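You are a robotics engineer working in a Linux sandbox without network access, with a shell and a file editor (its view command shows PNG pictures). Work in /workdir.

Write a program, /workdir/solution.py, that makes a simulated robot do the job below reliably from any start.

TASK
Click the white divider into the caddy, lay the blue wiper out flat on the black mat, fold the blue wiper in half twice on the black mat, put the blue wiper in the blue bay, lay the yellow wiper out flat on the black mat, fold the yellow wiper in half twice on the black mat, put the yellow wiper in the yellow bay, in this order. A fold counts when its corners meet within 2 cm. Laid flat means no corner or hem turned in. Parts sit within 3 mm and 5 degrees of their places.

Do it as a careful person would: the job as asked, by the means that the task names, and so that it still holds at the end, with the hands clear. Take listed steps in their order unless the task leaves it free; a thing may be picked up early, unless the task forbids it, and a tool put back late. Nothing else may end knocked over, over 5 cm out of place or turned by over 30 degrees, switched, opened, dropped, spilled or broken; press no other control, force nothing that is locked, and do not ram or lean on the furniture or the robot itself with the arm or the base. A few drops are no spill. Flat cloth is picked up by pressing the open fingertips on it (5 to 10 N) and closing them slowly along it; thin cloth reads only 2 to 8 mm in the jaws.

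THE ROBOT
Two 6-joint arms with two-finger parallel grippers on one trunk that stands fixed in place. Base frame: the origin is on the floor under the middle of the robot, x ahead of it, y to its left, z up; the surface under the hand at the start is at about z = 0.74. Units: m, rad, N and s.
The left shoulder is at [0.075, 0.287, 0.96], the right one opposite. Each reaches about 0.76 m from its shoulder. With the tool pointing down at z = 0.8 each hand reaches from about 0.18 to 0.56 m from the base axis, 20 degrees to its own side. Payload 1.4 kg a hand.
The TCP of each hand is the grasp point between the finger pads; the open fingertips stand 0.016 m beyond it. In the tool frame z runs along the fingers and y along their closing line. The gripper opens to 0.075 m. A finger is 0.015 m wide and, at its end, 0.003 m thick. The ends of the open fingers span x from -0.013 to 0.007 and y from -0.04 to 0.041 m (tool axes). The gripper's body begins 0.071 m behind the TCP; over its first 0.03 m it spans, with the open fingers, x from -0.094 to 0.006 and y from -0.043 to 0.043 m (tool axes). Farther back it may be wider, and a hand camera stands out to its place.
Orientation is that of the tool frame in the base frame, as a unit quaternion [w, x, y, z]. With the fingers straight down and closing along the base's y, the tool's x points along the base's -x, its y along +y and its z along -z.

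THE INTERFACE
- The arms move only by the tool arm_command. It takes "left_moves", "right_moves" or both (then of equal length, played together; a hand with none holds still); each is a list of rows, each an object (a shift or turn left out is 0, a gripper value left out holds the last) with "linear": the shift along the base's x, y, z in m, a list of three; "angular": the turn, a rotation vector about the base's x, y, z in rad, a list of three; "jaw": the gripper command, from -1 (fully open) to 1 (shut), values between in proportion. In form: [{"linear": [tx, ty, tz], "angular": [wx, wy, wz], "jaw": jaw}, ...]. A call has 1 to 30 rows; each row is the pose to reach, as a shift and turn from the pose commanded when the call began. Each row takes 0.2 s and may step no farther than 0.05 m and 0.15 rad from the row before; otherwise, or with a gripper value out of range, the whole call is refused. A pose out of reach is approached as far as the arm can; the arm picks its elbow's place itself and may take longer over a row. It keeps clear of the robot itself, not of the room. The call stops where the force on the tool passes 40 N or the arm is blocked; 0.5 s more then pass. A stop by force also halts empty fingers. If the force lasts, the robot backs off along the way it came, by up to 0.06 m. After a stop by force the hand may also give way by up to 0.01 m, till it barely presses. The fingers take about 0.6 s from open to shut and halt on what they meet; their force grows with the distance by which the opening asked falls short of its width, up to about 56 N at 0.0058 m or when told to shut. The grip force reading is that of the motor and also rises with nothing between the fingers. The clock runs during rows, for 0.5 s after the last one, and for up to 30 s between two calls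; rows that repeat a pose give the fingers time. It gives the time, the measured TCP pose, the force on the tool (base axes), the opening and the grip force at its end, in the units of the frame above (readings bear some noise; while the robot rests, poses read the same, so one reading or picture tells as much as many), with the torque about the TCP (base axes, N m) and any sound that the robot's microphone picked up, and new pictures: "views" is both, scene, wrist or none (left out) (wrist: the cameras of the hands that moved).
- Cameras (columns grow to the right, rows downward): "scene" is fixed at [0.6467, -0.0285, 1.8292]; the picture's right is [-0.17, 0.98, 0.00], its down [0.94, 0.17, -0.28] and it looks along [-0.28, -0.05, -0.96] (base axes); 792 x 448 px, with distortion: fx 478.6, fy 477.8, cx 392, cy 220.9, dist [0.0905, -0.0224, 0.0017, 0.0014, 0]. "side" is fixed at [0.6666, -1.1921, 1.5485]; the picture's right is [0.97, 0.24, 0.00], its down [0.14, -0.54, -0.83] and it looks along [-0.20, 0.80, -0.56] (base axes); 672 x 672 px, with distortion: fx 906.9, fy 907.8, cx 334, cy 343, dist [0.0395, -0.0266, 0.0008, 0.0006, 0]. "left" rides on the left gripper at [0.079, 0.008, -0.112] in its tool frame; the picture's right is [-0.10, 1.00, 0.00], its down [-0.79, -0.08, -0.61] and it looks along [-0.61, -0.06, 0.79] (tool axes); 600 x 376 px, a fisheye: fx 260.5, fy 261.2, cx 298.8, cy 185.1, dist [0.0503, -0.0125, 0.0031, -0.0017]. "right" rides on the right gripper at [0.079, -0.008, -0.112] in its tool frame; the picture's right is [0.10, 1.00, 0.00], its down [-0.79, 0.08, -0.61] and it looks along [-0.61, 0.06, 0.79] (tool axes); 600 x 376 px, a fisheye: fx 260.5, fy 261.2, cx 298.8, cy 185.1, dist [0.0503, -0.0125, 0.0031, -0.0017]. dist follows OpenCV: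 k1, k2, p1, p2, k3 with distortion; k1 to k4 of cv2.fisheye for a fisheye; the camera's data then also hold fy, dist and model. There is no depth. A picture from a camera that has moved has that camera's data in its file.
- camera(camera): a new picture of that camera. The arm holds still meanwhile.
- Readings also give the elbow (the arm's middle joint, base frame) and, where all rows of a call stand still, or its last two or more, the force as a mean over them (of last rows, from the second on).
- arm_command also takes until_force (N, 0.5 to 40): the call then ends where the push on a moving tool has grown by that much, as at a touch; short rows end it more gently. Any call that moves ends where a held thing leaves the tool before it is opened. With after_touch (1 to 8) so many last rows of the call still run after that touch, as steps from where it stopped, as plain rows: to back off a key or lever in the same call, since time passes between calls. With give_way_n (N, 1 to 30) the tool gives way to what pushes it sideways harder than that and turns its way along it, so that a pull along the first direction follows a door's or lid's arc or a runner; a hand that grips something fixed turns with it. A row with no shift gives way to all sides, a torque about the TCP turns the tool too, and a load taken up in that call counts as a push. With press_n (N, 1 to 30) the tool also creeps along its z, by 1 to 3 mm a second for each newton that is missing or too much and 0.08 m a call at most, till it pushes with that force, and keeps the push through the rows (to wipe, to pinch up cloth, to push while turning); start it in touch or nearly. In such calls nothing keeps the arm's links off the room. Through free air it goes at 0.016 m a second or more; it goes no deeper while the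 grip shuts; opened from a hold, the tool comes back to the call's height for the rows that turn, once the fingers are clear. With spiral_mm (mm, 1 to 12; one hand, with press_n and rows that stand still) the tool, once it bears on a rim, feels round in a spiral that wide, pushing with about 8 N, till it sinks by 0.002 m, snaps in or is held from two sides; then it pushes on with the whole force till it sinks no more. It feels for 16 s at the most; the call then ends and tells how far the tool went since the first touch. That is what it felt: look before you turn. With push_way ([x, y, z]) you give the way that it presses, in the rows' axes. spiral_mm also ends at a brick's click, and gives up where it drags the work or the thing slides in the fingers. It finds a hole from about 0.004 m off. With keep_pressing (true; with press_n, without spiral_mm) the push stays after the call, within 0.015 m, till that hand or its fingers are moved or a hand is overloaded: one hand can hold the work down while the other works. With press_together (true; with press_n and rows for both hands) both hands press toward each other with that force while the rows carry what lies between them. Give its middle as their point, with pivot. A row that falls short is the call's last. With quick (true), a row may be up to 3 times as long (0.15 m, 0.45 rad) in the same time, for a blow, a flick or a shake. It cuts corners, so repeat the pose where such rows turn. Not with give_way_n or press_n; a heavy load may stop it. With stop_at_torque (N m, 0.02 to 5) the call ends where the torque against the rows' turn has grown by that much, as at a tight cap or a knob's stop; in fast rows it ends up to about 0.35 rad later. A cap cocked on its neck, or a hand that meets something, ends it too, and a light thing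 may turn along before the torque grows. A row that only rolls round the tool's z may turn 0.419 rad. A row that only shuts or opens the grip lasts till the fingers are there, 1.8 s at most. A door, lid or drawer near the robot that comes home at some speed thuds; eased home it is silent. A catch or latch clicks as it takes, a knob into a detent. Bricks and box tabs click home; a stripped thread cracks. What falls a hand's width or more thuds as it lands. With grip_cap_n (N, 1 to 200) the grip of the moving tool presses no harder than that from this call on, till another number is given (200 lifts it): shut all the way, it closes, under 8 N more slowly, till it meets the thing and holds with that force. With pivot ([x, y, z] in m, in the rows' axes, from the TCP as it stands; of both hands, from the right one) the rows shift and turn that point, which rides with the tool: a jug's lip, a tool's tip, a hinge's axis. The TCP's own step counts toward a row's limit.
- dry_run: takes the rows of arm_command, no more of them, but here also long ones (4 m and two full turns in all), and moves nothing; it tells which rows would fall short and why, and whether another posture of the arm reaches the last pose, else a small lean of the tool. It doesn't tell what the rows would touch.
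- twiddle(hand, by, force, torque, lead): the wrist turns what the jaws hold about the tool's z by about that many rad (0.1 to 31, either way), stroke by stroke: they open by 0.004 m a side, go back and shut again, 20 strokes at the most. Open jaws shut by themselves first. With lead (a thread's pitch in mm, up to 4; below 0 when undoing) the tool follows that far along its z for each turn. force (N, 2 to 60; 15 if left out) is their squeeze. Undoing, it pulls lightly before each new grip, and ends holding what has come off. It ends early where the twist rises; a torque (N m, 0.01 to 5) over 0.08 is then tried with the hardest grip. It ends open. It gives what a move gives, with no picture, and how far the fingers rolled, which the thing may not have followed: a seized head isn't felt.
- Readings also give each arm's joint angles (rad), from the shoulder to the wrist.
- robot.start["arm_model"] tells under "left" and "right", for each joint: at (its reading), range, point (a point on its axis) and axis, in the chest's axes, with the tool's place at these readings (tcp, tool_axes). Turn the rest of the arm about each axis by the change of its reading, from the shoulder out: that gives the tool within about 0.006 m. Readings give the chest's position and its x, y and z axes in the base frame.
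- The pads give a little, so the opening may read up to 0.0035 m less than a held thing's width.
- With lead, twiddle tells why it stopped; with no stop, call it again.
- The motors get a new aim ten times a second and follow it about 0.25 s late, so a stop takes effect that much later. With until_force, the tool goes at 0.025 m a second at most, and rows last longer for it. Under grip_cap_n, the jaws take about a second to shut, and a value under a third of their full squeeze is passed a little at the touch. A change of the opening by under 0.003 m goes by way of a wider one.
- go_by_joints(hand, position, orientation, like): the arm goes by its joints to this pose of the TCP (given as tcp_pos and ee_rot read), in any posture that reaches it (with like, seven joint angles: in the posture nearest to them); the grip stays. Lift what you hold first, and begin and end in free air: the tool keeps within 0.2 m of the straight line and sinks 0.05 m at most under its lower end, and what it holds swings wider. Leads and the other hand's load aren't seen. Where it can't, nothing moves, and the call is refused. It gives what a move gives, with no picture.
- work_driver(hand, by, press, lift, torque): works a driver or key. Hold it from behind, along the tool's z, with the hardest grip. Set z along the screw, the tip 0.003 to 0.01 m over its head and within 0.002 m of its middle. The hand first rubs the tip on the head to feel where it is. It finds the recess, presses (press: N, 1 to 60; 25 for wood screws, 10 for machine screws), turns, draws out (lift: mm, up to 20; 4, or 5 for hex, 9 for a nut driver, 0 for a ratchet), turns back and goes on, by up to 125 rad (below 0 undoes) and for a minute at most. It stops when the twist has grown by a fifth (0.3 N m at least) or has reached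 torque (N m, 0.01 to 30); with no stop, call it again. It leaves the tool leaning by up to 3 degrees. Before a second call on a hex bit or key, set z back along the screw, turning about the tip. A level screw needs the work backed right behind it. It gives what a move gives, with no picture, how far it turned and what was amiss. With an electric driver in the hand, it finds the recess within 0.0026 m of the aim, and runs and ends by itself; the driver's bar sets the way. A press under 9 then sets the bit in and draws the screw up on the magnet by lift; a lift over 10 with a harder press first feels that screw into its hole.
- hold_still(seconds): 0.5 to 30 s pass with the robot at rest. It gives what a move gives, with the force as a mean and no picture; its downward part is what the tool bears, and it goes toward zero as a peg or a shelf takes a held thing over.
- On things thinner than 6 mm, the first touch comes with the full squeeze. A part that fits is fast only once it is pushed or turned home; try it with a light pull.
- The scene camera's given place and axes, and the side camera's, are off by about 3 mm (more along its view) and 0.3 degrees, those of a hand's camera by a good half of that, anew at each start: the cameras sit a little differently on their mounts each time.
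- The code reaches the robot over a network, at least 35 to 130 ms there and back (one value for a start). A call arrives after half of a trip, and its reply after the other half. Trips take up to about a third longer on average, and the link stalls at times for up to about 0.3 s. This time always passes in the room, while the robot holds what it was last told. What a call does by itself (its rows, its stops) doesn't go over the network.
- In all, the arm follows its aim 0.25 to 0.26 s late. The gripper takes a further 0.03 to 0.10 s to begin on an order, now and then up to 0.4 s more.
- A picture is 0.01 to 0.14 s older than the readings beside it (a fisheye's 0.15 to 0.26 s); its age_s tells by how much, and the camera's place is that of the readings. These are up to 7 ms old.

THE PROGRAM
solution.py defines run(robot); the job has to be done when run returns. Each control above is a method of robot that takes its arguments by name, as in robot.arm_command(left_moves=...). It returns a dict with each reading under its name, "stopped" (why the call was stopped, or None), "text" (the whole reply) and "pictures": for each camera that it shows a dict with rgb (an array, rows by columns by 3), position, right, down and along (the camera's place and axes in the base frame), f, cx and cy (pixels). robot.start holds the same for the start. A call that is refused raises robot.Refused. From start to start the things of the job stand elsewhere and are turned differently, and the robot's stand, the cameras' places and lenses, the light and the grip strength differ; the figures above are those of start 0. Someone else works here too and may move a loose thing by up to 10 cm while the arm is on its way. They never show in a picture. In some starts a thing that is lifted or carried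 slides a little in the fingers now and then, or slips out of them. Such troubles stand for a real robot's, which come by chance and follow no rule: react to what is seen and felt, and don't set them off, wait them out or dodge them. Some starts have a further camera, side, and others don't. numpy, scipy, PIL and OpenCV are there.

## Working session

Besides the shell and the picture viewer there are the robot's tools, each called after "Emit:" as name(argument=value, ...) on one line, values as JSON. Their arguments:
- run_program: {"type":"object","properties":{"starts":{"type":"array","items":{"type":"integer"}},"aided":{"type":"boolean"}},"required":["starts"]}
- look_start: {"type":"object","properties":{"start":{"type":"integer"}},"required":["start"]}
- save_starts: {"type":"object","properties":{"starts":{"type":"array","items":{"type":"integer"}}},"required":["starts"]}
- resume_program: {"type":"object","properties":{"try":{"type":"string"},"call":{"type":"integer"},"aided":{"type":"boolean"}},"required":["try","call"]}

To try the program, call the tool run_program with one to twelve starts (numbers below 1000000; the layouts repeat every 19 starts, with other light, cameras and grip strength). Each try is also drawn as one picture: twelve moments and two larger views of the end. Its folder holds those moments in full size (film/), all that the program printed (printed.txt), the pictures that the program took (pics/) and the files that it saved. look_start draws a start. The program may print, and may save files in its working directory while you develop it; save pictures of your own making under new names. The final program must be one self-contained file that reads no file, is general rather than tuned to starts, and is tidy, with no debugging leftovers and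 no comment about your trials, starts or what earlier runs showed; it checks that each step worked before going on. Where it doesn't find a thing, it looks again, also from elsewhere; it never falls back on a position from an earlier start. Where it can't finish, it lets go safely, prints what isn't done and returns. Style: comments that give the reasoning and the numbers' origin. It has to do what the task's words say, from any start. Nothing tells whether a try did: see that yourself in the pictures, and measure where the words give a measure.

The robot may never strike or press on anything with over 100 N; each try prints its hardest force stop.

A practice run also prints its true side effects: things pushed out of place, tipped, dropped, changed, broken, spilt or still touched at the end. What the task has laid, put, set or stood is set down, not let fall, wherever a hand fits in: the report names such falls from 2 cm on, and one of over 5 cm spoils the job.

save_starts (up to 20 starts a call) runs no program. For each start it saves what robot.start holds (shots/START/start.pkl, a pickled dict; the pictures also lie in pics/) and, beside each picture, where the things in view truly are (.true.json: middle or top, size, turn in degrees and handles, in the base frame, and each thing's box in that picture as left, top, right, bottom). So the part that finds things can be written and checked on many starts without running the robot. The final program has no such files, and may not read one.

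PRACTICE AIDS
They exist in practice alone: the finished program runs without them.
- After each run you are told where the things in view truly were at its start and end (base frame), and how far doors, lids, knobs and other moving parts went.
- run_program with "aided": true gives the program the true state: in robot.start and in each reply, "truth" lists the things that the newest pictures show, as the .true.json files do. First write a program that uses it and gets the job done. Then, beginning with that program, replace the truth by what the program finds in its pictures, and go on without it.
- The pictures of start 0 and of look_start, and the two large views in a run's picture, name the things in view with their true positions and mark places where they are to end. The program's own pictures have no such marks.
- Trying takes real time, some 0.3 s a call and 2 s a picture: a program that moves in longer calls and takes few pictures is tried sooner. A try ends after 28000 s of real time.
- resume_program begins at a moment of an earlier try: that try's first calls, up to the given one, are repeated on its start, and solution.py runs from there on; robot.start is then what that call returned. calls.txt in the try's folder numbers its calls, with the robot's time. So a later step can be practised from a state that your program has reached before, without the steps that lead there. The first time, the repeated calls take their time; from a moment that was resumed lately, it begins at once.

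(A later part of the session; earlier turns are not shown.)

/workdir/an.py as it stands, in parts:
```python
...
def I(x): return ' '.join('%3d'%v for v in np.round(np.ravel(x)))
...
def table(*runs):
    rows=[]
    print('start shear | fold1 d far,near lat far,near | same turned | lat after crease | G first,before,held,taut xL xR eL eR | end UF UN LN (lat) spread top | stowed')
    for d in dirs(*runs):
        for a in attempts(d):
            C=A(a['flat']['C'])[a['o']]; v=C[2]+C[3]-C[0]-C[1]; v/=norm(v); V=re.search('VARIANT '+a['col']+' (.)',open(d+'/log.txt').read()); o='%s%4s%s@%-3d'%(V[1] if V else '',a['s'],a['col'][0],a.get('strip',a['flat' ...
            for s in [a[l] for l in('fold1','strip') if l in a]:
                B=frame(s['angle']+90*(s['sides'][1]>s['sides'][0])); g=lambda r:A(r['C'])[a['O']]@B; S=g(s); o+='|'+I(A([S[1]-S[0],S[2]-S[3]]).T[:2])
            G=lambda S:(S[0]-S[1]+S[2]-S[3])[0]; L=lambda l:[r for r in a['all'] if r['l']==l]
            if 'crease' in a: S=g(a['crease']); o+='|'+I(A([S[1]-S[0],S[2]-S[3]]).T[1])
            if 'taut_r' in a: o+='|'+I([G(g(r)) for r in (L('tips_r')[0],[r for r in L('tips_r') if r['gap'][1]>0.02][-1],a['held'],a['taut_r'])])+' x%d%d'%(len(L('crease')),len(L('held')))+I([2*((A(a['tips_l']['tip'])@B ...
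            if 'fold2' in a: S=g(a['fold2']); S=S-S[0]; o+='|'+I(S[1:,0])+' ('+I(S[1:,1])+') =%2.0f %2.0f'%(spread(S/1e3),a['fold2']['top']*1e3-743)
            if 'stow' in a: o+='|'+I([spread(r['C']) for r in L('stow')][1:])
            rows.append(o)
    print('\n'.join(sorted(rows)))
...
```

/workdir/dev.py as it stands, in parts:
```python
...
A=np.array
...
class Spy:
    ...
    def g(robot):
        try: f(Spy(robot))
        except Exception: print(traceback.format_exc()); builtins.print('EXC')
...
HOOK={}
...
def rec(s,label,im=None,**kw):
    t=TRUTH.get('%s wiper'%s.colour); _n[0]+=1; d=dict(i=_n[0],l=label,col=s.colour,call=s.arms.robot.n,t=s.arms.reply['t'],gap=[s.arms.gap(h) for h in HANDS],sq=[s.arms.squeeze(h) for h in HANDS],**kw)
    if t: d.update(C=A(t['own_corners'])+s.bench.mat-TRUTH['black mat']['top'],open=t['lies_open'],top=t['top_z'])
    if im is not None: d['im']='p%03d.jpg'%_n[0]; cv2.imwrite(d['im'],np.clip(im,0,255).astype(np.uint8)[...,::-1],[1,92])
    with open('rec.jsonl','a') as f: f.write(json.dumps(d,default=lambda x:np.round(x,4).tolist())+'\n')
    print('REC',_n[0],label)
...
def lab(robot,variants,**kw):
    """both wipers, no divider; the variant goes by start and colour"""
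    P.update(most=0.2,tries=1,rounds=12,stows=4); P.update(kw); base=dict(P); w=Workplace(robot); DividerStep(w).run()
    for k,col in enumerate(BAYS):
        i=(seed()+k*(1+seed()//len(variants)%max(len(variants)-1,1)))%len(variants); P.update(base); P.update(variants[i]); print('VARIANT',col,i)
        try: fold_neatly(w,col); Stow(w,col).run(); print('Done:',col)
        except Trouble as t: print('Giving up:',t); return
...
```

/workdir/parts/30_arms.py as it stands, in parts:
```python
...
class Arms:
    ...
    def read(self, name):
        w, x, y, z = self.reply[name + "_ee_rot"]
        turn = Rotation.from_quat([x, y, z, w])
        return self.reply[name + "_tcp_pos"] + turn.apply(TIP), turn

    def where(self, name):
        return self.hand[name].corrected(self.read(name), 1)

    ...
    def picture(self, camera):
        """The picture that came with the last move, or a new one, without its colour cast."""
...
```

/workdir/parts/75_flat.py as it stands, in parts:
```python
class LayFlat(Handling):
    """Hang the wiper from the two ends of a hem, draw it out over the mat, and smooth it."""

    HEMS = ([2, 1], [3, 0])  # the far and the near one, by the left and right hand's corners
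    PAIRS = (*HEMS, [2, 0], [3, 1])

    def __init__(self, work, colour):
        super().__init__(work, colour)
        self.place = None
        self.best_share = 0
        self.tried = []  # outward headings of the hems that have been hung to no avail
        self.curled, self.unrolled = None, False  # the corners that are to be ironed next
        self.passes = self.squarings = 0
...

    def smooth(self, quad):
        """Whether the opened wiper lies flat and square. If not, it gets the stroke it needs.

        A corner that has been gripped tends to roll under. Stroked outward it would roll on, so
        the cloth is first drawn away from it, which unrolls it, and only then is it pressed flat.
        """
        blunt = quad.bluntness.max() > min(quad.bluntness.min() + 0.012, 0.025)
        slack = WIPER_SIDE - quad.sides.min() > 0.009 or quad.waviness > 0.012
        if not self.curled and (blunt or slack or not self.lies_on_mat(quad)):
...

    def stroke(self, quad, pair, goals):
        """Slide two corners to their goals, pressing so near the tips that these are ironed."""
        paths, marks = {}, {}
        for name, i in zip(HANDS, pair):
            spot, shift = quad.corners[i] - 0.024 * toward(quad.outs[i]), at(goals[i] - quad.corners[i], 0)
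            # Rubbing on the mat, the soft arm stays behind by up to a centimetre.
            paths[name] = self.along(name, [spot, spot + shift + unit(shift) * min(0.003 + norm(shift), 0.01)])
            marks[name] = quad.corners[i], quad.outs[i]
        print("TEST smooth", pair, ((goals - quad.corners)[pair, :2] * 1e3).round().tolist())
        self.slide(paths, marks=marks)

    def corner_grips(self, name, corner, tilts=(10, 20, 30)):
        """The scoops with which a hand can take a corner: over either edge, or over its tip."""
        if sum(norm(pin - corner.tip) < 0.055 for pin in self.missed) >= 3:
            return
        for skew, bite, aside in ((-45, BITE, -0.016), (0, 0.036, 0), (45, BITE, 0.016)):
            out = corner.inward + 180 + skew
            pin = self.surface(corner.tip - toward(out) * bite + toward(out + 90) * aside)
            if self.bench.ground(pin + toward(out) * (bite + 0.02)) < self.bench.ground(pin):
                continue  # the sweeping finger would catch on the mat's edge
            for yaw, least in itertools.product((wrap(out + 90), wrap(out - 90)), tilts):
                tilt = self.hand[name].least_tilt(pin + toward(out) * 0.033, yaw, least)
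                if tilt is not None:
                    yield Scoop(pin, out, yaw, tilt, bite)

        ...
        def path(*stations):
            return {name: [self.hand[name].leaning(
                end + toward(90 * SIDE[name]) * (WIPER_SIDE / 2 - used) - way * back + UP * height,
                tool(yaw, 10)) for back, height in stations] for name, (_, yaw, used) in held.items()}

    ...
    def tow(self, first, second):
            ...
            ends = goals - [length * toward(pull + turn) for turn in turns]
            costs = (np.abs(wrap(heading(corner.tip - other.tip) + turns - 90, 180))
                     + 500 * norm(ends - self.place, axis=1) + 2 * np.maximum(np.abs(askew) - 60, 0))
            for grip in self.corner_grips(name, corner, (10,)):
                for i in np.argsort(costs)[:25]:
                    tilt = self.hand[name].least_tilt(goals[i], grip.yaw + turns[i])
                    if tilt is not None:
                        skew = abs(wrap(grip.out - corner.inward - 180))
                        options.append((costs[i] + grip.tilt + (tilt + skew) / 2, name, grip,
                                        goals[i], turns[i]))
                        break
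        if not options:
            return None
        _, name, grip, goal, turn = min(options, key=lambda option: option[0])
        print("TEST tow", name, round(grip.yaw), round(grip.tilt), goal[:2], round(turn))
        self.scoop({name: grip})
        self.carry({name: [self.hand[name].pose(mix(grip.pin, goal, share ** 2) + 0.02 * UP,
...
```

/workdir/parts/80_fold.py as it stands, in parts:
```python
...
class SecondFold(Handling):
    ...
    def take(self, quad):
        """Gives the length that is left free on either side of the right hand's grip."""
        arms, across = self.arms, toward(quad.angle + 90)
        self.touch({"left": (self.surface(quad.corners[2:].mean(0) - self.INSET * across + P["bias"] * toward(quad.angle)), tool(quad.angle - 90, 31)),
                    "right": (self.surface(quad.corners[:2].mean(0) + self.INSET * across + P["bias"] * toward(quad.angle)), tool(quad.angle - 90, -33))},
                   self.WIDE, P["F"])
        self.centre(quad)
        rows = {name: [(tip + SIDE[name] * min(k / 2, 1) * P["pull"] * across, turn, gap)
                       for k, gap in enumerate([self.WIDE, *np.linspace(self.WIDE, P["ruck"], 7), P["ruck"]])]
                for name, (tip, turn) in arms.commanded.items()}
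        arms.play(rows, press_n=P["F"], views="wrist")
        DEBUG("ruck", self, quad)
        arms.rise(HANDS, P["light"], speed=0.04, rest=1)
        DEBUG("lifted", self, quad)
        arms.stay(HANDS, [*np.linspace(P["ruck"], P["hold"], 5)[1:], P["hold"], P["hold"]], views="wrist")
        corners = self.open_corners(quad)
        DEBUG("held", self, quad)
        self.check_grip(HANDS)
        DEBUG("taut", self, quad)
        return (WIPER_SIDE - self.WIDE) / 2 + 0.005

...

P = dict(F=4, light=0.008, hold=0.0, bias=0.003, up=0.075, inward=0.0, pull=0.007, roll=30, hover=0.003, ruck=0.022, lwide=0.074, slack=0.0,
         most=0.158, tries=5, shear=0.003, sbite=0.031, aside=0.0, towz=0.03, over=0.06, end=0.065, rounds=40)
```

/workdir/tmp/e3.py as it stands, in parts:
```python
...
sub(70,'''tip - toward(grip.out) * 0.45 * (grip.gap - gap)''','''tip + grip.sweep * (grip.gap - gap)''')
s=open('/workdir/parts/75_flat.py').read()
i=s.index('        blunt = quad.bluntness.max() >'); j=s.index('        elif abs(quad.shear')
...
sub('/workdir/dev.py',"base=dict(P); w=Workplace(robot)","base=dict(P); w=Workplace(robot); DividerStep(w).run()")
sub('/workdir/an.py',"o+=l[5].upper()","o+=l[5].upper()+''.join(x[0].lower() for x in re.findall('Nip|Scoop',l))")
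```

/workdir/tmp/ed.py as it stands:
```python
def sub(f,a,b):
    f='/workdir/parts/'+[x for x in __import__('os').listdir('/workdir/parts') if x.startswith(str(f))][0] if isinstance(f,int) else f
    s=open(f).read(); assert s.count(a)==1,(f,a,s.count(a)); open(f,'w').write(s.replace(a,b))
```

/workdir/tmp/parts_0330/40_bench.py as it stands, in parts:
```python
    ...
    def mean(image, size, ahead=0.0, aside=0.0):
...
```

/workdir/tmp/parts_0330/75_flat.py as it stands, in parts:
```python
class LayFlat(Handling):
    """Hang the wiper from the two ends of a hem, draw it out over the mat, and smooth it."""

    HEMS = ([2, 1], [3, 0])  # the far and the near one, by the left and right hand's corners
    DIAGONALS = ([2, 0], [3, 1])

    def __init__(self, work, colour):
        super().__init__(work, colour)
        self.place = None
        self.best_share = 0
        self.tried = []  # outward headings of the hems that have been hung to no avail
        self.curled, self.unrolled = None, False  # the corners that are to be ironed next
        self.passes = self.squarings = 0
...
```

View /workdir/tmp/a.png

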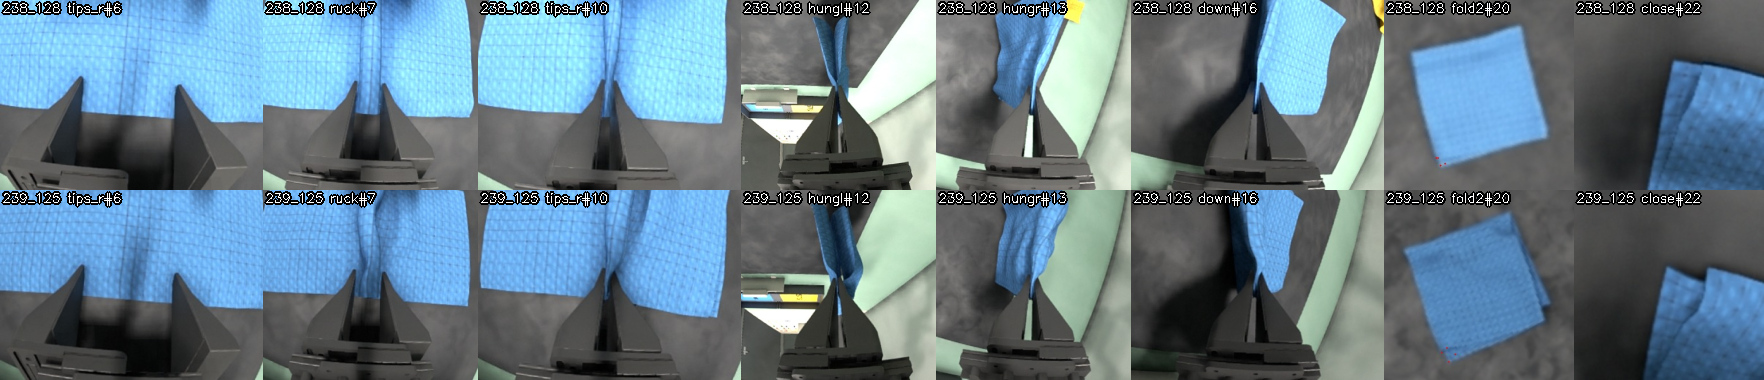

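```bash
cd /workdir/tmp; python3 - <<'E'
from ed import sub
a=open('parts_0330/75_flat.py').read(); f='/workdir/parts/75_flat.py'; s=open(f).read()
s=s[:s.index('    def smooth')]+a[a.index('    def smooth'):a.index('    def stroke')]+s[s.index('    def stroke'):]
s=s.replace('PAIRS = (*HEMS, [2, 0], [3, 1])','DIAGONALS = ([2, 0], [3, 1])')
s=s.replace('((-45, BITE, -0.016), (0, 0.036, 0), (45, BITE, 0.016))','((-45, BITE, -P["off"]), (0, P["tipbite"], 0), (45, BITE, P["off"]))')
s=s.replace('grip.tilt + (tilt + skew) / 2','grip.tilt + (tilt + P["skew"] * skew) / 2')
open(f,'w').write(s)
sub(80,'- self.INSET * across + P["bias"]','- self.INSET * across + P["lbias"]')
sub(80,'hold=0.0, bias=0.003','hold=0.0, off=0.016, tipbite=0.036, skew=1, lbias=0.009, bias=0.008')
sub(80,'pull=0.007','pull=0.006')
E
cd ..; sed -n '/def smooth/,/def stroke/p' parts/75_flat.py; python3 - <<'E'
s=open('/workdir/an.py').read()
i=s.index("            if 'crease' in a:"); j=s.index("            if 'fold2' in a: S=g('fold2'); S=S-S[0]; o+='|'+I(S[1:,0])")
s=s[:i]+"""            if 'taut_r' in a:
                E=lambda r,k='tip':2*((A(r[k])@B)[0]-g(r)[:,0].mean()); o+='|'+I([G(g(r)) for r in (L('tips_r')[0],a['ruck'],a['taut_r'])])+'|'+I([E(a['ruck'],'ltip'),E(a['ruck']),E(a['taut_l']),E(a['taut_r'])])
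"""+s[j:]
s=s.replace("lat after crease | G first,before,held,taut xL xR eL eR","G first,ruck,held | eL eR ruck, held")
s=s.replace("for s in [a[l] for l in('fold1','strip') if l in a]:","for s in [a[l] for l in('fold1','strip') if l in a][-1:]:").replace("fold1 d far,near lat far,near | same turned","strip d far,near lat far,near")
open('/workdir/an.py','w').write(s)
E
cat >> dev.py <<'E'
HOOK.update(ruck=lambda s,q:rec(s,'ruck',s.arms.picture('right')['rgb'][0:300,130:470]*1.3,tip=s.arms.where('right')[0],ltip=s.arms.where('left')[0]),
    taut=lambda s,q:[rec(s,'taut_'+h[0],tip=s.arms.where(h)[0]) for h in HANDS])
HOOK.pop('down')
E
cat > solution.py <<'E'
import sys; sys.path.insert(0,'/workdir')
from dev import *
@guard
def run(robot):
    far=dict(off=0.032,tipbite=0.046,skew=-1)
    lab(robot,[dict(),dict(ruck=0.016,**far),dict(ruck=0.028,light=0.013),dict(light=0.013,**far)],rounds=16,stows=6)
E
```

```text
    def smooth(self, quad):
        """Whether the opened wiper lies flat and square. If not, it gets the stroke it needs.

        A corner that has been gripped tends to roll under. Stroked outward it would roll on, so
        the cloth is first drawn away from it, which unrolls it, and only then is it pressed flat.
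        """
        blunt = quad.bluntness.max() > min(quad.bluntness.min() + 0.012, 0.025) + 0.003 * self.passes
        slack = max(WIPER_SIDE - quad.sides.min(), quad.waviness - 0.003) > 0.009 + 0.002 * self.passes
        if self.passes and self.unrolled and not slack:
            self.curled, self.unrolled = None, False
        if not self.curled and (blunt or slack or not self.lies_on_mat(quad)):
            self.passes += 1
            worst = np.argmax(quad.bluntness if blunt else norm(quad.corners - self.place, axis=1))
            self.curled = self.HEMS[worst in (0, 3)]
        if self.passes > 4:
            self.spread()
        elif self.curled:
            drawn = self.HEMS[1 - self.HEMS.index(self.curled)]
            away = unit(quad.middle - quad.corners[self.curled].mean(0))
            if self.unrolled:
                square = rectangle(quad.middle, WIPER_SIDE, WIPER_SIDE, quad.angle)
                shift = (quad.corners - square)[drawn].mean(0) - 0.006 * away
                self.stroke(quad, self.curled, square + shift)
                self.curled = None
            else:
                short = 0.035 - (self.place - quad.middle) @ away
                self.stroke(quad, drawn, rectangle(self.place + max(short, 0.01) * away,
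                                                   WIPER_SIDE + 0.005, WIPER_SIDE + 0.005, 0))
            self.unrolled = not self.unrolled
        elif abs(quad.shear - P["shear"]) > 0.007 and self.squarings < 3:
            # The weave shears easily and stays so: stretch the shorter diagonal.
            self.squarings += 1
            stretch = 1 + abs(quad.shear - P["shear"]) / 2 / WIPER_SIDE
            self.stroke(quad, self.DIAGONALS[int(quad.shear > P["shear"])], mix(quad.middle, quad.corners, stretch))
        else:
            return True
        return False

    def stroke(self, quad, pair, goals):Traceback (most recent call last):
  File "<stdin>", line 2, in <module>
ValueError: substring not found
```

Emit:
run_program(starts=[136,137,138,139,140,141,142,143,144,145,146,147], aided=true)

```text
start 136: the program ran to its end; ended at 706 s after 221 calls; force stops 0; side effects: none; picture: runs/240_start136/film.png
truly, at the start (base frame, m): white divider middle [0.37, -0.37, 0.771], turned 0.0 degrees; blue wiper middle [0.247, 0.204, 0.76], its own corners [[0.194, 0.272, 0.741], [0.202, 0.175, 0.741], [0.285, 0.087, 0.741], [0.32, 0.271, 0.743]], 30% lying open; black mat top [0.42, -0.14, 0.743], turned -90.0 degrees; blue bay top [0.306, -0.51, 0.744], turned -90.0 degrees; yellow wiper middle [0.544, 0.17, 0.757], its own corners [[0.505, 0.233, 0.741], [0.6, 0.185, 0.741], [0.614, 0.068, 0.748], [0.411, 0.177, 0.741]], 36% lying open; yellow bay top [0.494, -0.51, 0.744], turned -90.0 degrees; wiper caddy middle [0.4, -0.51, 0.758], turned -90.0 degrees
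truly, at the end (base frame, m): white divider middle [0.4, -0.51, 0.775], turned -90.0 degrees; blue wiper middle [0.31, -0.519, 0.749], its own corners [[0.352, -0.447, 0.752], [0.382, -0.445, 0.747], [0.38, -0.436, 0.746], [0.36, -0.461, 0.751]], 27% lying open; black mat top [0.42, -0.14, 0.743], turned -90.0 degrees; blue bay top [0.306, -0.51, 0.744], turned -90.0 degrees; yellow wiper middle [0.504, -0.504, 0.748], its own corners [[0.568, -0.422, 0.758], [0.55, -0.439, 0.757], [0.568, -0.458, 0.753], [0.567, -0.425, 0.754]], 28% lying open; yellow bay top [0.494, -0.51, 0.744], turned -90.0 degrees; wiper caddy middle [0.4, -0.51, 0.758], turned -90.0 degrees; folded blue t-shirt middle [0.402, 0.751, 0.769], turned -89.0 degrees; folded blue t-shirt middle [0.41, 0.742, 0.749], turned -91.0 degrees

start 137: the program ran to its end; ended at 403 s after 125 calls; force stops 0; side effects: none; picture: runs/240_start137/film.png
truly, at the start (base frame, m): white divider middle [0.428, -0.382, 0.771], turned -3.0 degrees; blue wiper middle [0.319, 0.212, 0.76], its own corners [[0.259, 0.302, 0.741], [0.279, 0.21, 0.741], [0.308, 0.121, 0.741], [0.396, 0.278, 0.743]], 29% lying open; black mat top [0.47, -0.14, 0.743], turned -90.0 degrees; blue bay top [0.356, -0.51, 0.744], turned -90.0 degrees; yellow wiper middle [0.588, 0.162, 0.758], its own corners [[0.612, 0.222, 0.743], [0.636, 0.136, 0.741], [0.6, 0.046, 0.745], [0.488, 0.24, 0.741]], 32% lying open; yellow bay top [0.544, -0.51, 0.744], turned -90.0 degrees; wiper caddy middle [0.45, -0.51, 0.758], turned -90.0 degrees
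truly, at the end (base frame, m): white divider middle [0.45, -0.51, 0.775], turned -90.0 degrees; blue wiper middle [0.541, -0.148, 0.745], its own corners [[0.394, -0.007, 0.746], [0.441, -0.252, 0.744], [0.688, -0.285, 0.746], [0.672, -0.013, 0.744]], 97% lying open; black mat top [0.47, -0.14, 0.743], turned -90.0 degrees; blue bay top [0.356, -0.51, 0.744], turned -90.0 degrees; yellow wiper middle [0.588, 0.162, 0.758], its own corners [[0.612, 0.222, 0.743], [0.636, 0.136, 0.741], [0.6, 0.046, 0.745], [0.488, 0.24, 0.741]], 32% lying open; yellow bay top [0.544, -0.51, 0.744], turned -90.0 degrees; wiper caddy middle [0.45, -0.51, 0.758], turned -90.0 degrees

start 138: the program ran to its end; ended at 823 s after 264 calls; force stops 0; side effects: none; picture: runs/240_start138/film.png
truly, at the start (base frame, m): white divider middle [0.347, -0.28, 0.771], turned 1.0 degrees; blue wiper middle [0.259, 0.297, 0.759], its own corners [[0.196, 0.389, 0.741], [0.236, 0.291, 0.741], [0.297, 0.195, 0.741], [0.31, 0.388, 0.743]], 31% lying open; black mat top [0.42, -0.04, 0.743], turned -90.0 degrees; blue bay top [0.306, -0.41, 0.744], turned -90.0 degrees; yellow wiper middle [0.544, 0.201, 0.758], its own corners [[0.528, 0.255, 0.746], [0.593, 0.209, 0.741], [0.62, 0.108, 0.745], [0.427, 0.216, 0.741]], 33% lying open; yellow bay top [0.494, -0.41, 0.744], turned -90.0 degrees; wiper caddy middle [0.4, -0.41, 0.758], turned -90.0 degrees
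truly, at the end (base frame, m): white divider middle [0.4, -0.41, 0.775], turned -90.0 degrees; blue wiper middle [0.313, -0.401, 0.75], its own corners [[0.367, -0.321, 0.76], [0.365, -0.321, 0.757], [0.379, -0.333, 0.747], [0.38, -0.35, 0.749]], 25% lying open; black mat top [0.42, -0.04, 0.743], turned -90.0 degrees; blue bay top [0.306, -0.41, 0.744], turned -90.0 degrees; yellow wiper middle [0.512, -0.407, 0.749], its own corners [[0.584, -0.362, 0.763], [0.578, -0.378, 0.774], [0.581, -0.337, 0.751], [0.571, -0.333, 0.745]], 28% lying open; yellow bay top [0.494, -0.41, 0.744], turned -90.0 degrees; wiper caddy middle [0.4, -0.41, 0.758], turned -90.0 degrees; folded blue t-shirt middle [0.402, 0.851, 0.769], turned -89.0 degrees; folded blue t-shirt middle [0.41, 0.842, 0.749], turned -91.0 degrees

start 139: the program ran to its end; ended at 648 s after 204 calls; force stops 0; side effects: none; picture: runs/240_start139/film.png
truly, at the start (base frame, m): white divider middle [0.374, -0.18, 0.771], turned 0.0 degrees; blue wiper middle [0.258, 0.406, 0.758], its own corners [[0.194, 0.498, 0.741], [0.236, 0.398, 0.741], [0.264, 0.302, 0.741], [0.332, 0.482, 0.743]], 32% lying open; black mat top [0.42, 0.06, 0.743], turned -90.0 degrees; blue bay top [0.306, -0.31, 0.744], turned -90.0 degrees; yellow wiper middle [0.522, 0.423, 0.757], its own corners [[0.493, 0.494, 0.741], [0.582, 0.436, 0.741], [0.597, 0.344, 0.741], [0.404, 0.427, 0.741]], 34% lying open; yellow bay top [0.494, -0.31, 0.744], turned -90.0 degrees; wiper caddy middle [0.4, -0.31, 0.758], turned -90.0 degrees
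truly, at the end (base frame, m): white divider middle [0.4, -0.31, 0.775], turned -90.0 degrees; blue wiper middle [0.307, -0.319, 0.75], its own corners [[0.367, -0.244, 0.749], [0.372, -0.248, 0.747], [0.376, -0.248, 0.746], [0.353, -0.249, 0.753]], 24% lying open; black mat top [0.42, 0.06, 0.743], turned -90.0 degrees; blue bay top [0.306, -0.31, 0.744], turned -90.0 degrees; yellow wiper middle [0.488, -0.3, 0.751], its own corners [[0.571, -0.252, 0.752], [0.532, -0.224, 0.768], [0.529, -0.221, 0.775], [0.549, -0.233, 0.755]], 28% lying open; yellow bay top [0.494, -0.31, 0.744], turned -90.0 degrees; wiper caddy middle [0.4, -0.31, 0.758], turned -90.0 degrees

start 140: the program ran to its end; ended at 688 s after 207 calls; force stops 0; side effects: none; picture: runs/240_start140/film.png
truly, at the start (base frame, m): white divider middle [0.396, -0.275, 0.771], turned 0.0 degrees; blue wiper middle [0.325, 0.29, 0.763], its own corners [[0.246, 0.356, 0.741], [0.298, 0.286, 0.741], [0.316, 0.213, 0.741], [0.419, 0.348, 0.744]], 26% lying open; black mat top [0.47, -0.04, 0.743], turned -90.0 degrees; blue bay top [0.356, -0.41, 0.744], turned -90.0 degrees; yellow wiper middle [0.635, 0.287, 0.757], its own corners [[0.626, 0.358, 0.741], [0.681, 0.268, 0.741], [0.664, 0.173, 0.745], [0.512, 0.341, 0.741]], 35% lying open; yellow bay top [0.544, -0.41, 0.744], turned -90.0 degrees; wiper caddy middle [0.45, -0.41, 0.758], turned -90.0 degrees
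truly, at the end (base frame, m): white divider middle [0.45, -0.41, 0.775], turned -90.0 degrees; blue wiper middle [0.355, -0.395, 0.75], its own corners [[0.384, -0.326, 0.763], [0.426, -0.321, 0.771], [0.429, -0.321, 0.761], [0.414, -0.361, 0.749]], 28% lying open; black mat top [0.47, -0.04, 0.743], turned -90.0 degrees; blue bay top [0.356, -0.41, 0.744], turned -90.0 degrees; yellow wiper middle [0.543, -0.414, 0.749], its own corners [[0.607, -0.357, 0.752], [0.619, -0.351, 0.745], [0.619, -0.34, 0.75], [0.586, -0.337, 0.757]], 27% lying open; yellow bay top [0.544, -0.41, 0.744], turned -90.0 degrees; wiper caddy middle [0.45, -0.41, 0.758], turned -90.0 degrees

start 141: the program ran to its end; ended at 235 s after 43 calls; force stops 0; side effects: none; picture: runs/240_start141/film.png
truly, at the start (base frame, m): white divider middle [0.345, -0.264, 0.771], turned 7.0 degrees; blue wiper middle [0.308, 0.305, 0.761], its own corners [[0.249, 0.395, 0.741], [0.286, 0.303, 0.741], [0.305, 0.217, 0.741], [0.375, 0.382, 0.743]], 28% lying open; black mat top [0.47, -0.04, 0.743], turned -90.0 degrees; blue bay top [0.356, -0.41, 0.744], turned -90.0 degrees; yellow wiper middle [0.604, 0.276, 0.757], its own corners [[0.594, 0.358, 0.741], [0.662, 0.286, 0.741], [0.656, 0.169, 0.743], [0.496, 0.314, 0.741]], 33% lying open; yellow bay top [0.544, -0.41, 0.744], turned -90.0 degrees; wiper caddy middle [0.45, -0.41, 0.758], turned -90.0 degrees
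truly, at the end (base frame, m): white divider middle [0.45, -0.41, 0.775], turned -90.0 degrees; blue wiper middle [0.308, 0.305, 0.761], its own corners [[0.249, 0.395, 0.741], [0.286, 0.303, 0.741], [0.305, 0.217, 0.741], [0.375, 0.382, 0.743]], 28% lying open; black mat top [0.47, -0.04, 0.743], turned -90.0 degrees; blue bay top [0.356, -0.41, 0.744], turned -90.0 degrees; yellow wiper middle [0.604, 0.276, 0.757], its own corners [[0.594, 0.358, 0.741], [0.662, 0.286, 0.741], [0.656, 0.169, 0.743], [0.496, 0.314, 0.741]], 33% lying open; yellow bay top [0.544, -0.41, 0.744], turned -90.0 degrees; wiper caddy middle [0.45, -0.41, 0.758], turned -90.0 degrees
EXC

start 142: the program ran to its end; ended at 721 s after 240 calls; force stops 1, the hardest at 40 N; side effects: none; picture: runs/240_start142/film.png
truly, at the start (base frame, m): white divider middle [0.377, -0.279, 0.771], turned -4.0 degrees; blue wiper middle [0.295, 0.271, 0.76], its own corners [[0.241, 0.359, 0.741], [0.261, 0.258, 0.741], [0.294, 0.175, 0.741], [0.361, 0.342, 0.743]], 31% lying open; black mat top [0.42, -0.04, 0.743], turned -90.0 degrees; blue bay top [0.306, -0.41, 0.744], turned -90.0 degrees; yellow wiper middle [0.573, 0.25, 0.757], its own corners [[0.564, 0.323, 0.741], [0.629, 0.239, 0.741], [0.614, 0.137, 0.744], [0.459, 0.299, 0.741]], 35% lying open; yellow bay top [0.494, -0.41, 0.744], turned -90.0 degrees; wiper caddy middle [0.4, -0.41, 0.758], turned -90.0 degrees
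truly, at the end (base frame, m): white divider middle [0.4, -0.41, 0.775], turned -90.0 degrees; blue wiper middle [0.306, -0.397, 0.75], its own corners [[0.353, -0.321, 0.77], [0.352, -0.321, 0.761], [0.367, -0.321, 0.746], [0.377, -0.351, 0.745]], 28% lying open; black mat top [0.42, -0.04, 0.743], turned -90.0 degrees; blue bay top [0.306, -0.41, 0.744], turned -90.0 degrees; yellow wiper middle [0.5, -0.411, 0.748], its own corners [[0.584, -0.366, 0.755], [0.56, -0.341, 0.748], [0.557, -0.324, 0.751], [0.584, -0.374, 0.75]], 29% lying open; yellow bay top [0.494, -0.41, 0.744], turned -90.0 degrees; wiper caddy middle [0.4, -0.41, 0.758], turned -90.0 degrees; folded blue t-shirt middle [0.402, 0.851, 0.769], turned -89.0 degrees; folded blue t-shirt middle [0.41, 0.842, 0.749], turned -91.0 degrees

start 143: the program ran to its end; ended at 669 s after 211 calls; force stops 0; side effects: none; picture: runs/240_start143/film.png
truly, at the start (base frame, m): white divider middle [0.292, -0.375, 0.771], turned -179.0 degrees; blue wiper middle [0.279, 0.178, 0.761], its own corners [[0.22, 0.261, 0.741], [0.244, 0.174, 0.741], [0.274, 0.081, 0.741], [0.348, 0.257, 0.743]], 31% lying open; black mat top [0.42, -0.14, 0.743], turned -90.0 degrees; blue bay top [0.306, -0.51, 0.744], turned -90.0 degrees; yellow wiper middle [0.552, 0.156, 0.757], its own corners [[0.547, 0.228, 0.741], [0.605, 0.148, 0.741], [0.592, 0.043, 0.744], [0.429, 0.215, 0.741]], 36% lying open; yellow bay top [0.494, -0.51, 0.744], turned -90.0 degrees; wiper caddy middle [0.4, -0.51, 0.758], turned -90.0 degrees
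truly, at the end (base frame, m): white divider middle [0.4, -0.51, 0.775], turned 90.0 degrees; blue wiper middle [0.312, -0.509, 0.749], its own corners [[0.375, -0.438, 0.75], [0.38, -0.44, 0.748], [0.381, -0.44, 0.747], [0.365, -0.458, 0.751]], 25% lying open; black mat top [0.42, -0.14, 0.743], turned -90.0 degrees; blue bay top [0.306, -0.51, 0.744], turned -90.0 degrees; yellow wiper middle [0.506, -0.515, 0.749], its own corners [[0.581, -0.481, 0.755], [0.581, -0.438, 0.745], [0.58, -0.434, 0.745], [0.579, -0.479, 0.754]], 28% lying open; yellow bay top [0.494, -0.51, 0.744], turned -90.0 degrees; wiper caddy middle [0.4, -0.51, 0.758], turned -90.0 degrees; folded blue t-shirt middle [0.402, 0.751, 0.769], turned -89.0 degrees; folded blue t-shirt middle [0.41, 0.742, 0.749], turned -91.0 degrees

start 144: the program ran to its end; ended at 692 s after 221 calls; force stops 0; side effects: none; picture: runs/240_start144/film.png
truly, at the start (base frame, m): white divider middle [0.37, -0.22, 0.771], turned 0.0 degrees; blue wiper middle [0.295, 0.321, 0.76], its own corners [[0.241, 0.409, 0.741], [0.261, 0.308, 0.741], [0.294, 0.225, 0.741], [0.361, 0.392, 0.743]], 31% lying open; black mat top [0.42, 0.01, 0.743], turned -90.0 degrees; blue bay top [0.306, -0.36, 0.744], turned -90.0 degrees; yellow wiper middle [0.557, 0.359, 0.758], its own corners [[0.553, 0.424, 0.742], [0.609, 0.351, 0.741], [0.625, 0.281, 0.741], [0.429, 0.354, 0.741]], 32% lying open; yellow bay top [0.494, -0.36, 0.744], turned -90.0 degrees; wiper caddy middle [0.4, -0.36, 0.758], turned -90.0 degrees
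truly, at the end (base frame, m): white divider middle [0.4, -0.36, 0.775], turned -90.0 degrees; blue wiper middle [0.317, -0.361, 0.749], its own corners [[0.389, -0.298, 0.752], [0.389, -0.297, 0.75], [0.388, -0.297, 0.748], [0.387, -0.309, 0.753]], 25% lying open; black mat top [0.42, 0.01, 0.743], turned -90.0 degrees; blue bay top [0.306, -0.36, 0.744], turned -90.0 degrees; yellow wiper middle [0.504, -0.367, 0.749], its own corners [[0.569, -0.319, 0.759], [0.582, -0.3, 0.751], [0.575, -0.286, 0.759], [0.568, -0.318, 0.756]], 29% lying open; yellow bay top [0.494, -0.36, 0.744], turned -90.0 degrees; wiper caddy middle [0.4, -0.36, 0.758], turned -90.0 degrees

start 145: the program ran to its end; ended at 652 s after 209 calls; force stops 0; side effects: none; picture: runs/240_start145/film.png
truly, at the start (base frame, m): white divider middle [0.416, -0.331, 0.771], turned -1.0 degrees; blue wiper middle [0.315, 0.232, 0.76], its own corners [[0.25, 0.313, 0.741], [0.281, 0.217, 0.741], [0.328, 0.131, 0.741], [0.38, 0.312, 0.743]], 30% lying open; black mat top [0.47, -0.09, 0.743], turned -90.0 degrees; blue bay top [0.356, -0.46, 0.744], turned -90.0 degrees; yellow wiper middle [0.609, 0.187, 0.757], its own corners [[0.594, 0.265, 0.741], [0.663, 0.197, 0.741], [0.684, 0.088, 0.747], [0.467, 0.2, 0.741]], 38% lying open; yellow bay top [0.544, -0.46, 0.744], turned -90.0 degrees; wiper caddy middle [0.45, -0.46, 0.758], turned -90.0 degrees
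truly, at the end (base frame, m): white divider middle [0.45, -0.46, 0.775], turned -90.0 degrees; blue wiper middle [0.344, -0.457, 0.75], its own corners [[0.374, -0.371, 0.759], [0.399, -0.371, 0.764], [0.402, -0.371, 0.747], [0.396, -0.408, 0.75]], 27% lying open; black mat top [0.47, -0.09, 0.743], turned -90.0 degrees; blue bay top [0.356, -0.46, 0.744], turned -90.0 degrees; yellow wiper middle [0.536, -0.459, 0.749], its own corners [[0.585, -0.388, 0.756], [0.596, -0.412, 0.763], [0.59, -0.373, 0.758], [0.585, -0.371, 0.757]], 28% lying open; yellow bay top [0.544, -0.46, 0.744], turned -90.0 degrees; wiper caddy middle [0.45, -0.46, 0.758], turned -90.0 degrees; folded blue t-shirt middle [0.452, 0.801, 0.769], turned -89.0 degrees; folded blue t-shirt middle [0.46, 0.792, 0.749], turned -91.0 degrees

start 146: the program ran to its end; ended at 703 s after 221 calls; force stops 0; side effects: none; picture: runs/240_start146/film.png
truly, at the start (base frame, m): white divider middle [0.445, -0.379, 0.771], turned -2.0 degrees; blue wiper middle [0.338, 0.187, 0.762], its own corners [[0.276, 0.274, 0.741], [0.312, 0.191, 0.741], [0.335, 0.076, 0.744], [0.413, 0.261, 0.743]], 30% lying open; black mat top [0.47, -0.14, 0.743], turned -90.0 degrees; blue bay top [0.356, -0.51, 0.744], turned -90.0 degrees; yellow wiper middle [0.592, 0.119, 0.759], its own corners [[0.548, 0.188, 0.741], [0.638, 0.135, 0.741], [0.677, 0.041, 0.744], [0.482, 0.132, 0.741]], 33% lying open; yellow bay top [0.544, -0.51, 0.744], turned -90.0 degrees; wiper caddy middle [0.45, -0.51, 0.758], turned -90.0 degrees
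truly, at the end (base frame, m): white divider middle [0.45, -0.51, 0.775], turned -90.0 degrees; blue wiper middle [0.358, -0.509, 0.749], its own corners [[0.417, -0.431, 0.748], [0.419, -0.433, 0.747], [0.423, -0.432, 0.746], [0.409, -0.45, 0.75]], 26% lying open; black mat top [0.47, -0.14, 0.743], turned -90.0 degrees; blue bay top [0.356, -0.51, 0.744], turned -90.0 degrees; yellow wiper middle [0.549, -0.509, 0.749], its own corners [[0.624, -0.463, 0.755], [0.619, -0.464, 0.759], [0.614, -0.422, 0.745], [0.617, -0.434, 0.749]], 28% lying open; yellow bay top [0.544, -0.51, 0.744], turned -90.0 degrees; wiper caddy middle [0.45, -0.51, 0.758], turned -90.0 degrees; folded blue t-shirt middle [0.452, 0.751, 0.769], turned -89.0 degrees; folded blue t-shirt middle [0.46, 0.742, 0.749], turned -91.0 degrees

start 147: the program ran to its end; ended at 693 s after 226 calls; force stops 0; side effects: none; picture: runs/240_start147/film.png
truly, at the start (base frame, m): white divider middle [0.412, -0.226, 0.771], turned 3.0 degrees; blue wiper middle [0.345, 0.321, 0.76], its own corners [[0.291, 0.409, 0.741], [0.311, 0.308, 0.741], [0.344, 0.225, 0.741], [0.411, 0.392, 0.743]], 31% lying open; black mat top [0.47, 0.01, 0.743], turned -90.0 degrees; blue bay top [0.356, -0.36, 0.744], turned -90.0 degrees; yellow wiper middle [0.646, 0.305, 0.756], its own corners [[0.602, 0.373, 0.741], [0.701, 0.328, 0.741], [0.721, 0.206, 0.741], [0.52, 0.295, 0.741]], 36% lying open; yellow bay top [0.544, -0.36, 0.744], turned -90.0 degrees; wiper caddy middle [0.45, -0.36, 0.758], turned -90.0 degrees
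truly, at the end (base frame, m): white divider middle [0.45, -0.36, 0.775], turned -90.0 degrees; blue wiper middle [0.357, -0.355, 0.748], its own corners [[0.399, -0.275, 0.751], [0.425, -0.276, 0.748], [0.427, -0.276, 0.746], [0.414, -0.305, 0.749]], 29% lying open; black mat top [0.47, 0.01, 0.743], turned -90.0 degrees; blue bay top [0.356, -0.36, 0.744], turned -90.0 degrees; yellow wiper middle [0.534, -0.357, 0.75], its own corners [[0.565, -0.276, 0.753], [0.579, -0.292, 0.757], [0.593, -0.274, 0.745], [0.589, -0.271, 0.748]], 26% lying open; yellow bay top [0.544, -0.36, 0.744], turned -90.0 degrees; wiper caddy middle [0.45, -0.36, 0.758], turned -90.0 degrees
```

```bash
cd /workdir; python3 an.py notes+flats+table 240
```

```text
04:10:27
136 done 2 sees [8, 5] 
137 done 0 sees [16, 0] Giving up: it does not lie flat
138 done 2 sees [9, 8] Laying blue : it is not in fingers; Laying yellow : it is not in fingers
139 done 2 sees [6, 5] 
140 done 2 sees [6, 6] Laying yellow : it is not in fingers
141 done 0 sees [0, 0] Divider: it is not in its slots; Divider: out of reach x2; Divider: it is not there x3
142 done 2 sees [9, 5] Laying blue : it is not in fingers x2; Laying blue : a hand was blocked
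143 done 2 sees [7, 5] Laying blue : it is not in fingers
144 done 2 sees [8, 5] 
145 done 2 sees [4, 7] 
146 done 2 sees [8, 5] Laying blue : it is not in fingers x2
147 done 2 sees [8, 5] Laying blue : it is not in fingers x2
136: (31)T(47)H(k13 b17 w7 s-16)30(k4 b17 w4 s-9)21(k2 b17 w3 s-6)20(k1 b17 w3 s-7)20(k0 b17 w2 s-5)20(k0 b18 w3 s-4) // (35)T(72)H(k23 b32 w19 s-18)30(k8 b22 w9 s-9)21(k-2 b24 w2 s-3) // 
137: (28)H(k16 b63 w18 s1)30(k4 b69 w17 s-3)21(k0 b69 w19 s-4)21(k0 b69 w19 s-5)30(k2 b70 w18 s-3)21(k1 b69 w18 s-5)30(k1 b65 w12 s-5)21(k-1 b71 w17 s-8)21(k2 b69 w15 s-8)H(k20 b64 w22 s3)21(k6 b66 w10 s-8)30(k3 b67 w18 s-5)21(k2 b67 w14 s-7)30(k4 b65 w15 s-4)21(k4 b65 w11 s-6)21
138: (31)T!(31)T(41)H(k15 b16 w7 s-13)30(k4 b17 w3 s-8)21(k1 b17 w2 s-6)20(k1 b16 w2 s-6)20(k1 b17 w3 s-5)20(k0 b15 w2 s-5) // (30)T(49)H(72)H(74)H!(52)H(k20 b25 w7 s-5)30(k12 b26 w11 s-4)21(k8 b24 w7 s-2) // 
139: (30)T(36)H(k47 b30 w37 s-15)H(k37 b21 w15 s-4)21(k5 b17 w5 s4)30(k2 b17 w7 s1) // (33)T(69)H(k13 b18 w4 s17)21(k8 b19 w2 s8)30(k4 b19 w2 s7) // 
140: (24)T(38)H(k7 b26 w5 s-9)30(k4 b24 w4 s-6)21(k1 b22 w2 s-6)20(k0 b20 w3 s-3) // (34)T!(31)T(58)H(k22 b17 w20 s21)21(k4 b17 w3 s6)30(k1 b18 w2 s6) // 
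141: 
142: (31)T!(30)T!(30)T!(29)H(80)H(k46 b63 w41 s-9)H(k16 b24 w12 s-15)30(k8 b22 w8 s-6)21(k1 b20 w5 s-3) // (33)T(67)H(k5 b21 w3 s12)21(k1 b19 w2 s7)30(k-3 b18 w3 s5) // 
143: (30)H!(28)T(41)H(k25 b46 w15 s-21)30(k10 b32 w8 s-13)21(k6 b24 w6 s-9)20(k4 b22 w5 s-2) // (33)T(60)H(k20 b17 w11 s14)21(k6 b16 w6 s6)30(k0 b17 w2 s5) // 
144: (30)T(42)H(k11 b18 w11 s-15)30(k3 b18 w5 s-9)21(k1 b19 w4 s-8)20(k2 b17 w3 s-6)20(k3 b19 w3 s-5)20(k4 b19 w4 s-6) // (33)T(60)H(k12 b18 w7 s13)21(k3 b19 w4 s5)30(k1 b17 w2 s5) // 
145: (28)H(k5 b19 w4 s-11)30(k1 b19 w3 s-6)21(k-1 b20 w3 s-3) // (36)T(68)H(75)T(84)H(k12 b20 w6 s-4)30(k4 b20 w2 s-2)21(k3 b19 w3 s-1) // 
146: (29)H!(28)T!(26)T(41)H(k12 b22 w7 s-8)30(k3 b19 w4 s-8)21(k-1 b17 w4 s-6)20(k2 b18 w3 s-2) // (27)T(64)H(k20 b20 w15 s-5)21(k6 b17 w5 s-4)30(k1 b17 w2 s0) // 
147: (30)T!(30)T!(30)H(63)H(k35 b22 w12 s-22)30(k7 b17 w7 s-10)21(k3 b16 w3 s-5)20(k3 b15 w3 s-3) // (34)T(82)H(k9 b16 w3 s1)21(k4 b16 w3 s0)30(k4 b16 w2 s0) // 
start shear | fold1 d far,near lat far,near | same turned | lat after crease | G first,before,held,taut xL xR eL eR | end UF UN LN (lat) spread top | stowedTraceback (most recent call last):
  File "/workdir/an.py", line 116, in <module>
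    os.system('date +%T'); [globals()[f](*sys.argv[2:]) for f in sys.argv[1].split('+')]
                            ~~~~~~~~~~~~^^^^^^^^^^^^^^^
  File "/workdir/an.py", line 37, in table
    if 'taut_r' in a: o+='|'+I([G(g(r)) for r in (L('tips_r')[0],[r for r in L('tips_r') if r['gap'][1]>0.02][-1],a['held'],a['taut_r'])])+' x%d%d'%(len(L('crease')),len(L('held')))+I([2*((A(a['tips_l']['tip'])@B)[0]-g(a['tips_l'])[:,0].mean()),norm((g(a['taut_r'])-A(a['taut_r']['tip'])@B)[:,:2],axis=1)@[-.5,-.5,.5,.5]])
                                                                                                                                                                                               ~^^^^^^^^^^
KeyError: 'tips_l'
```

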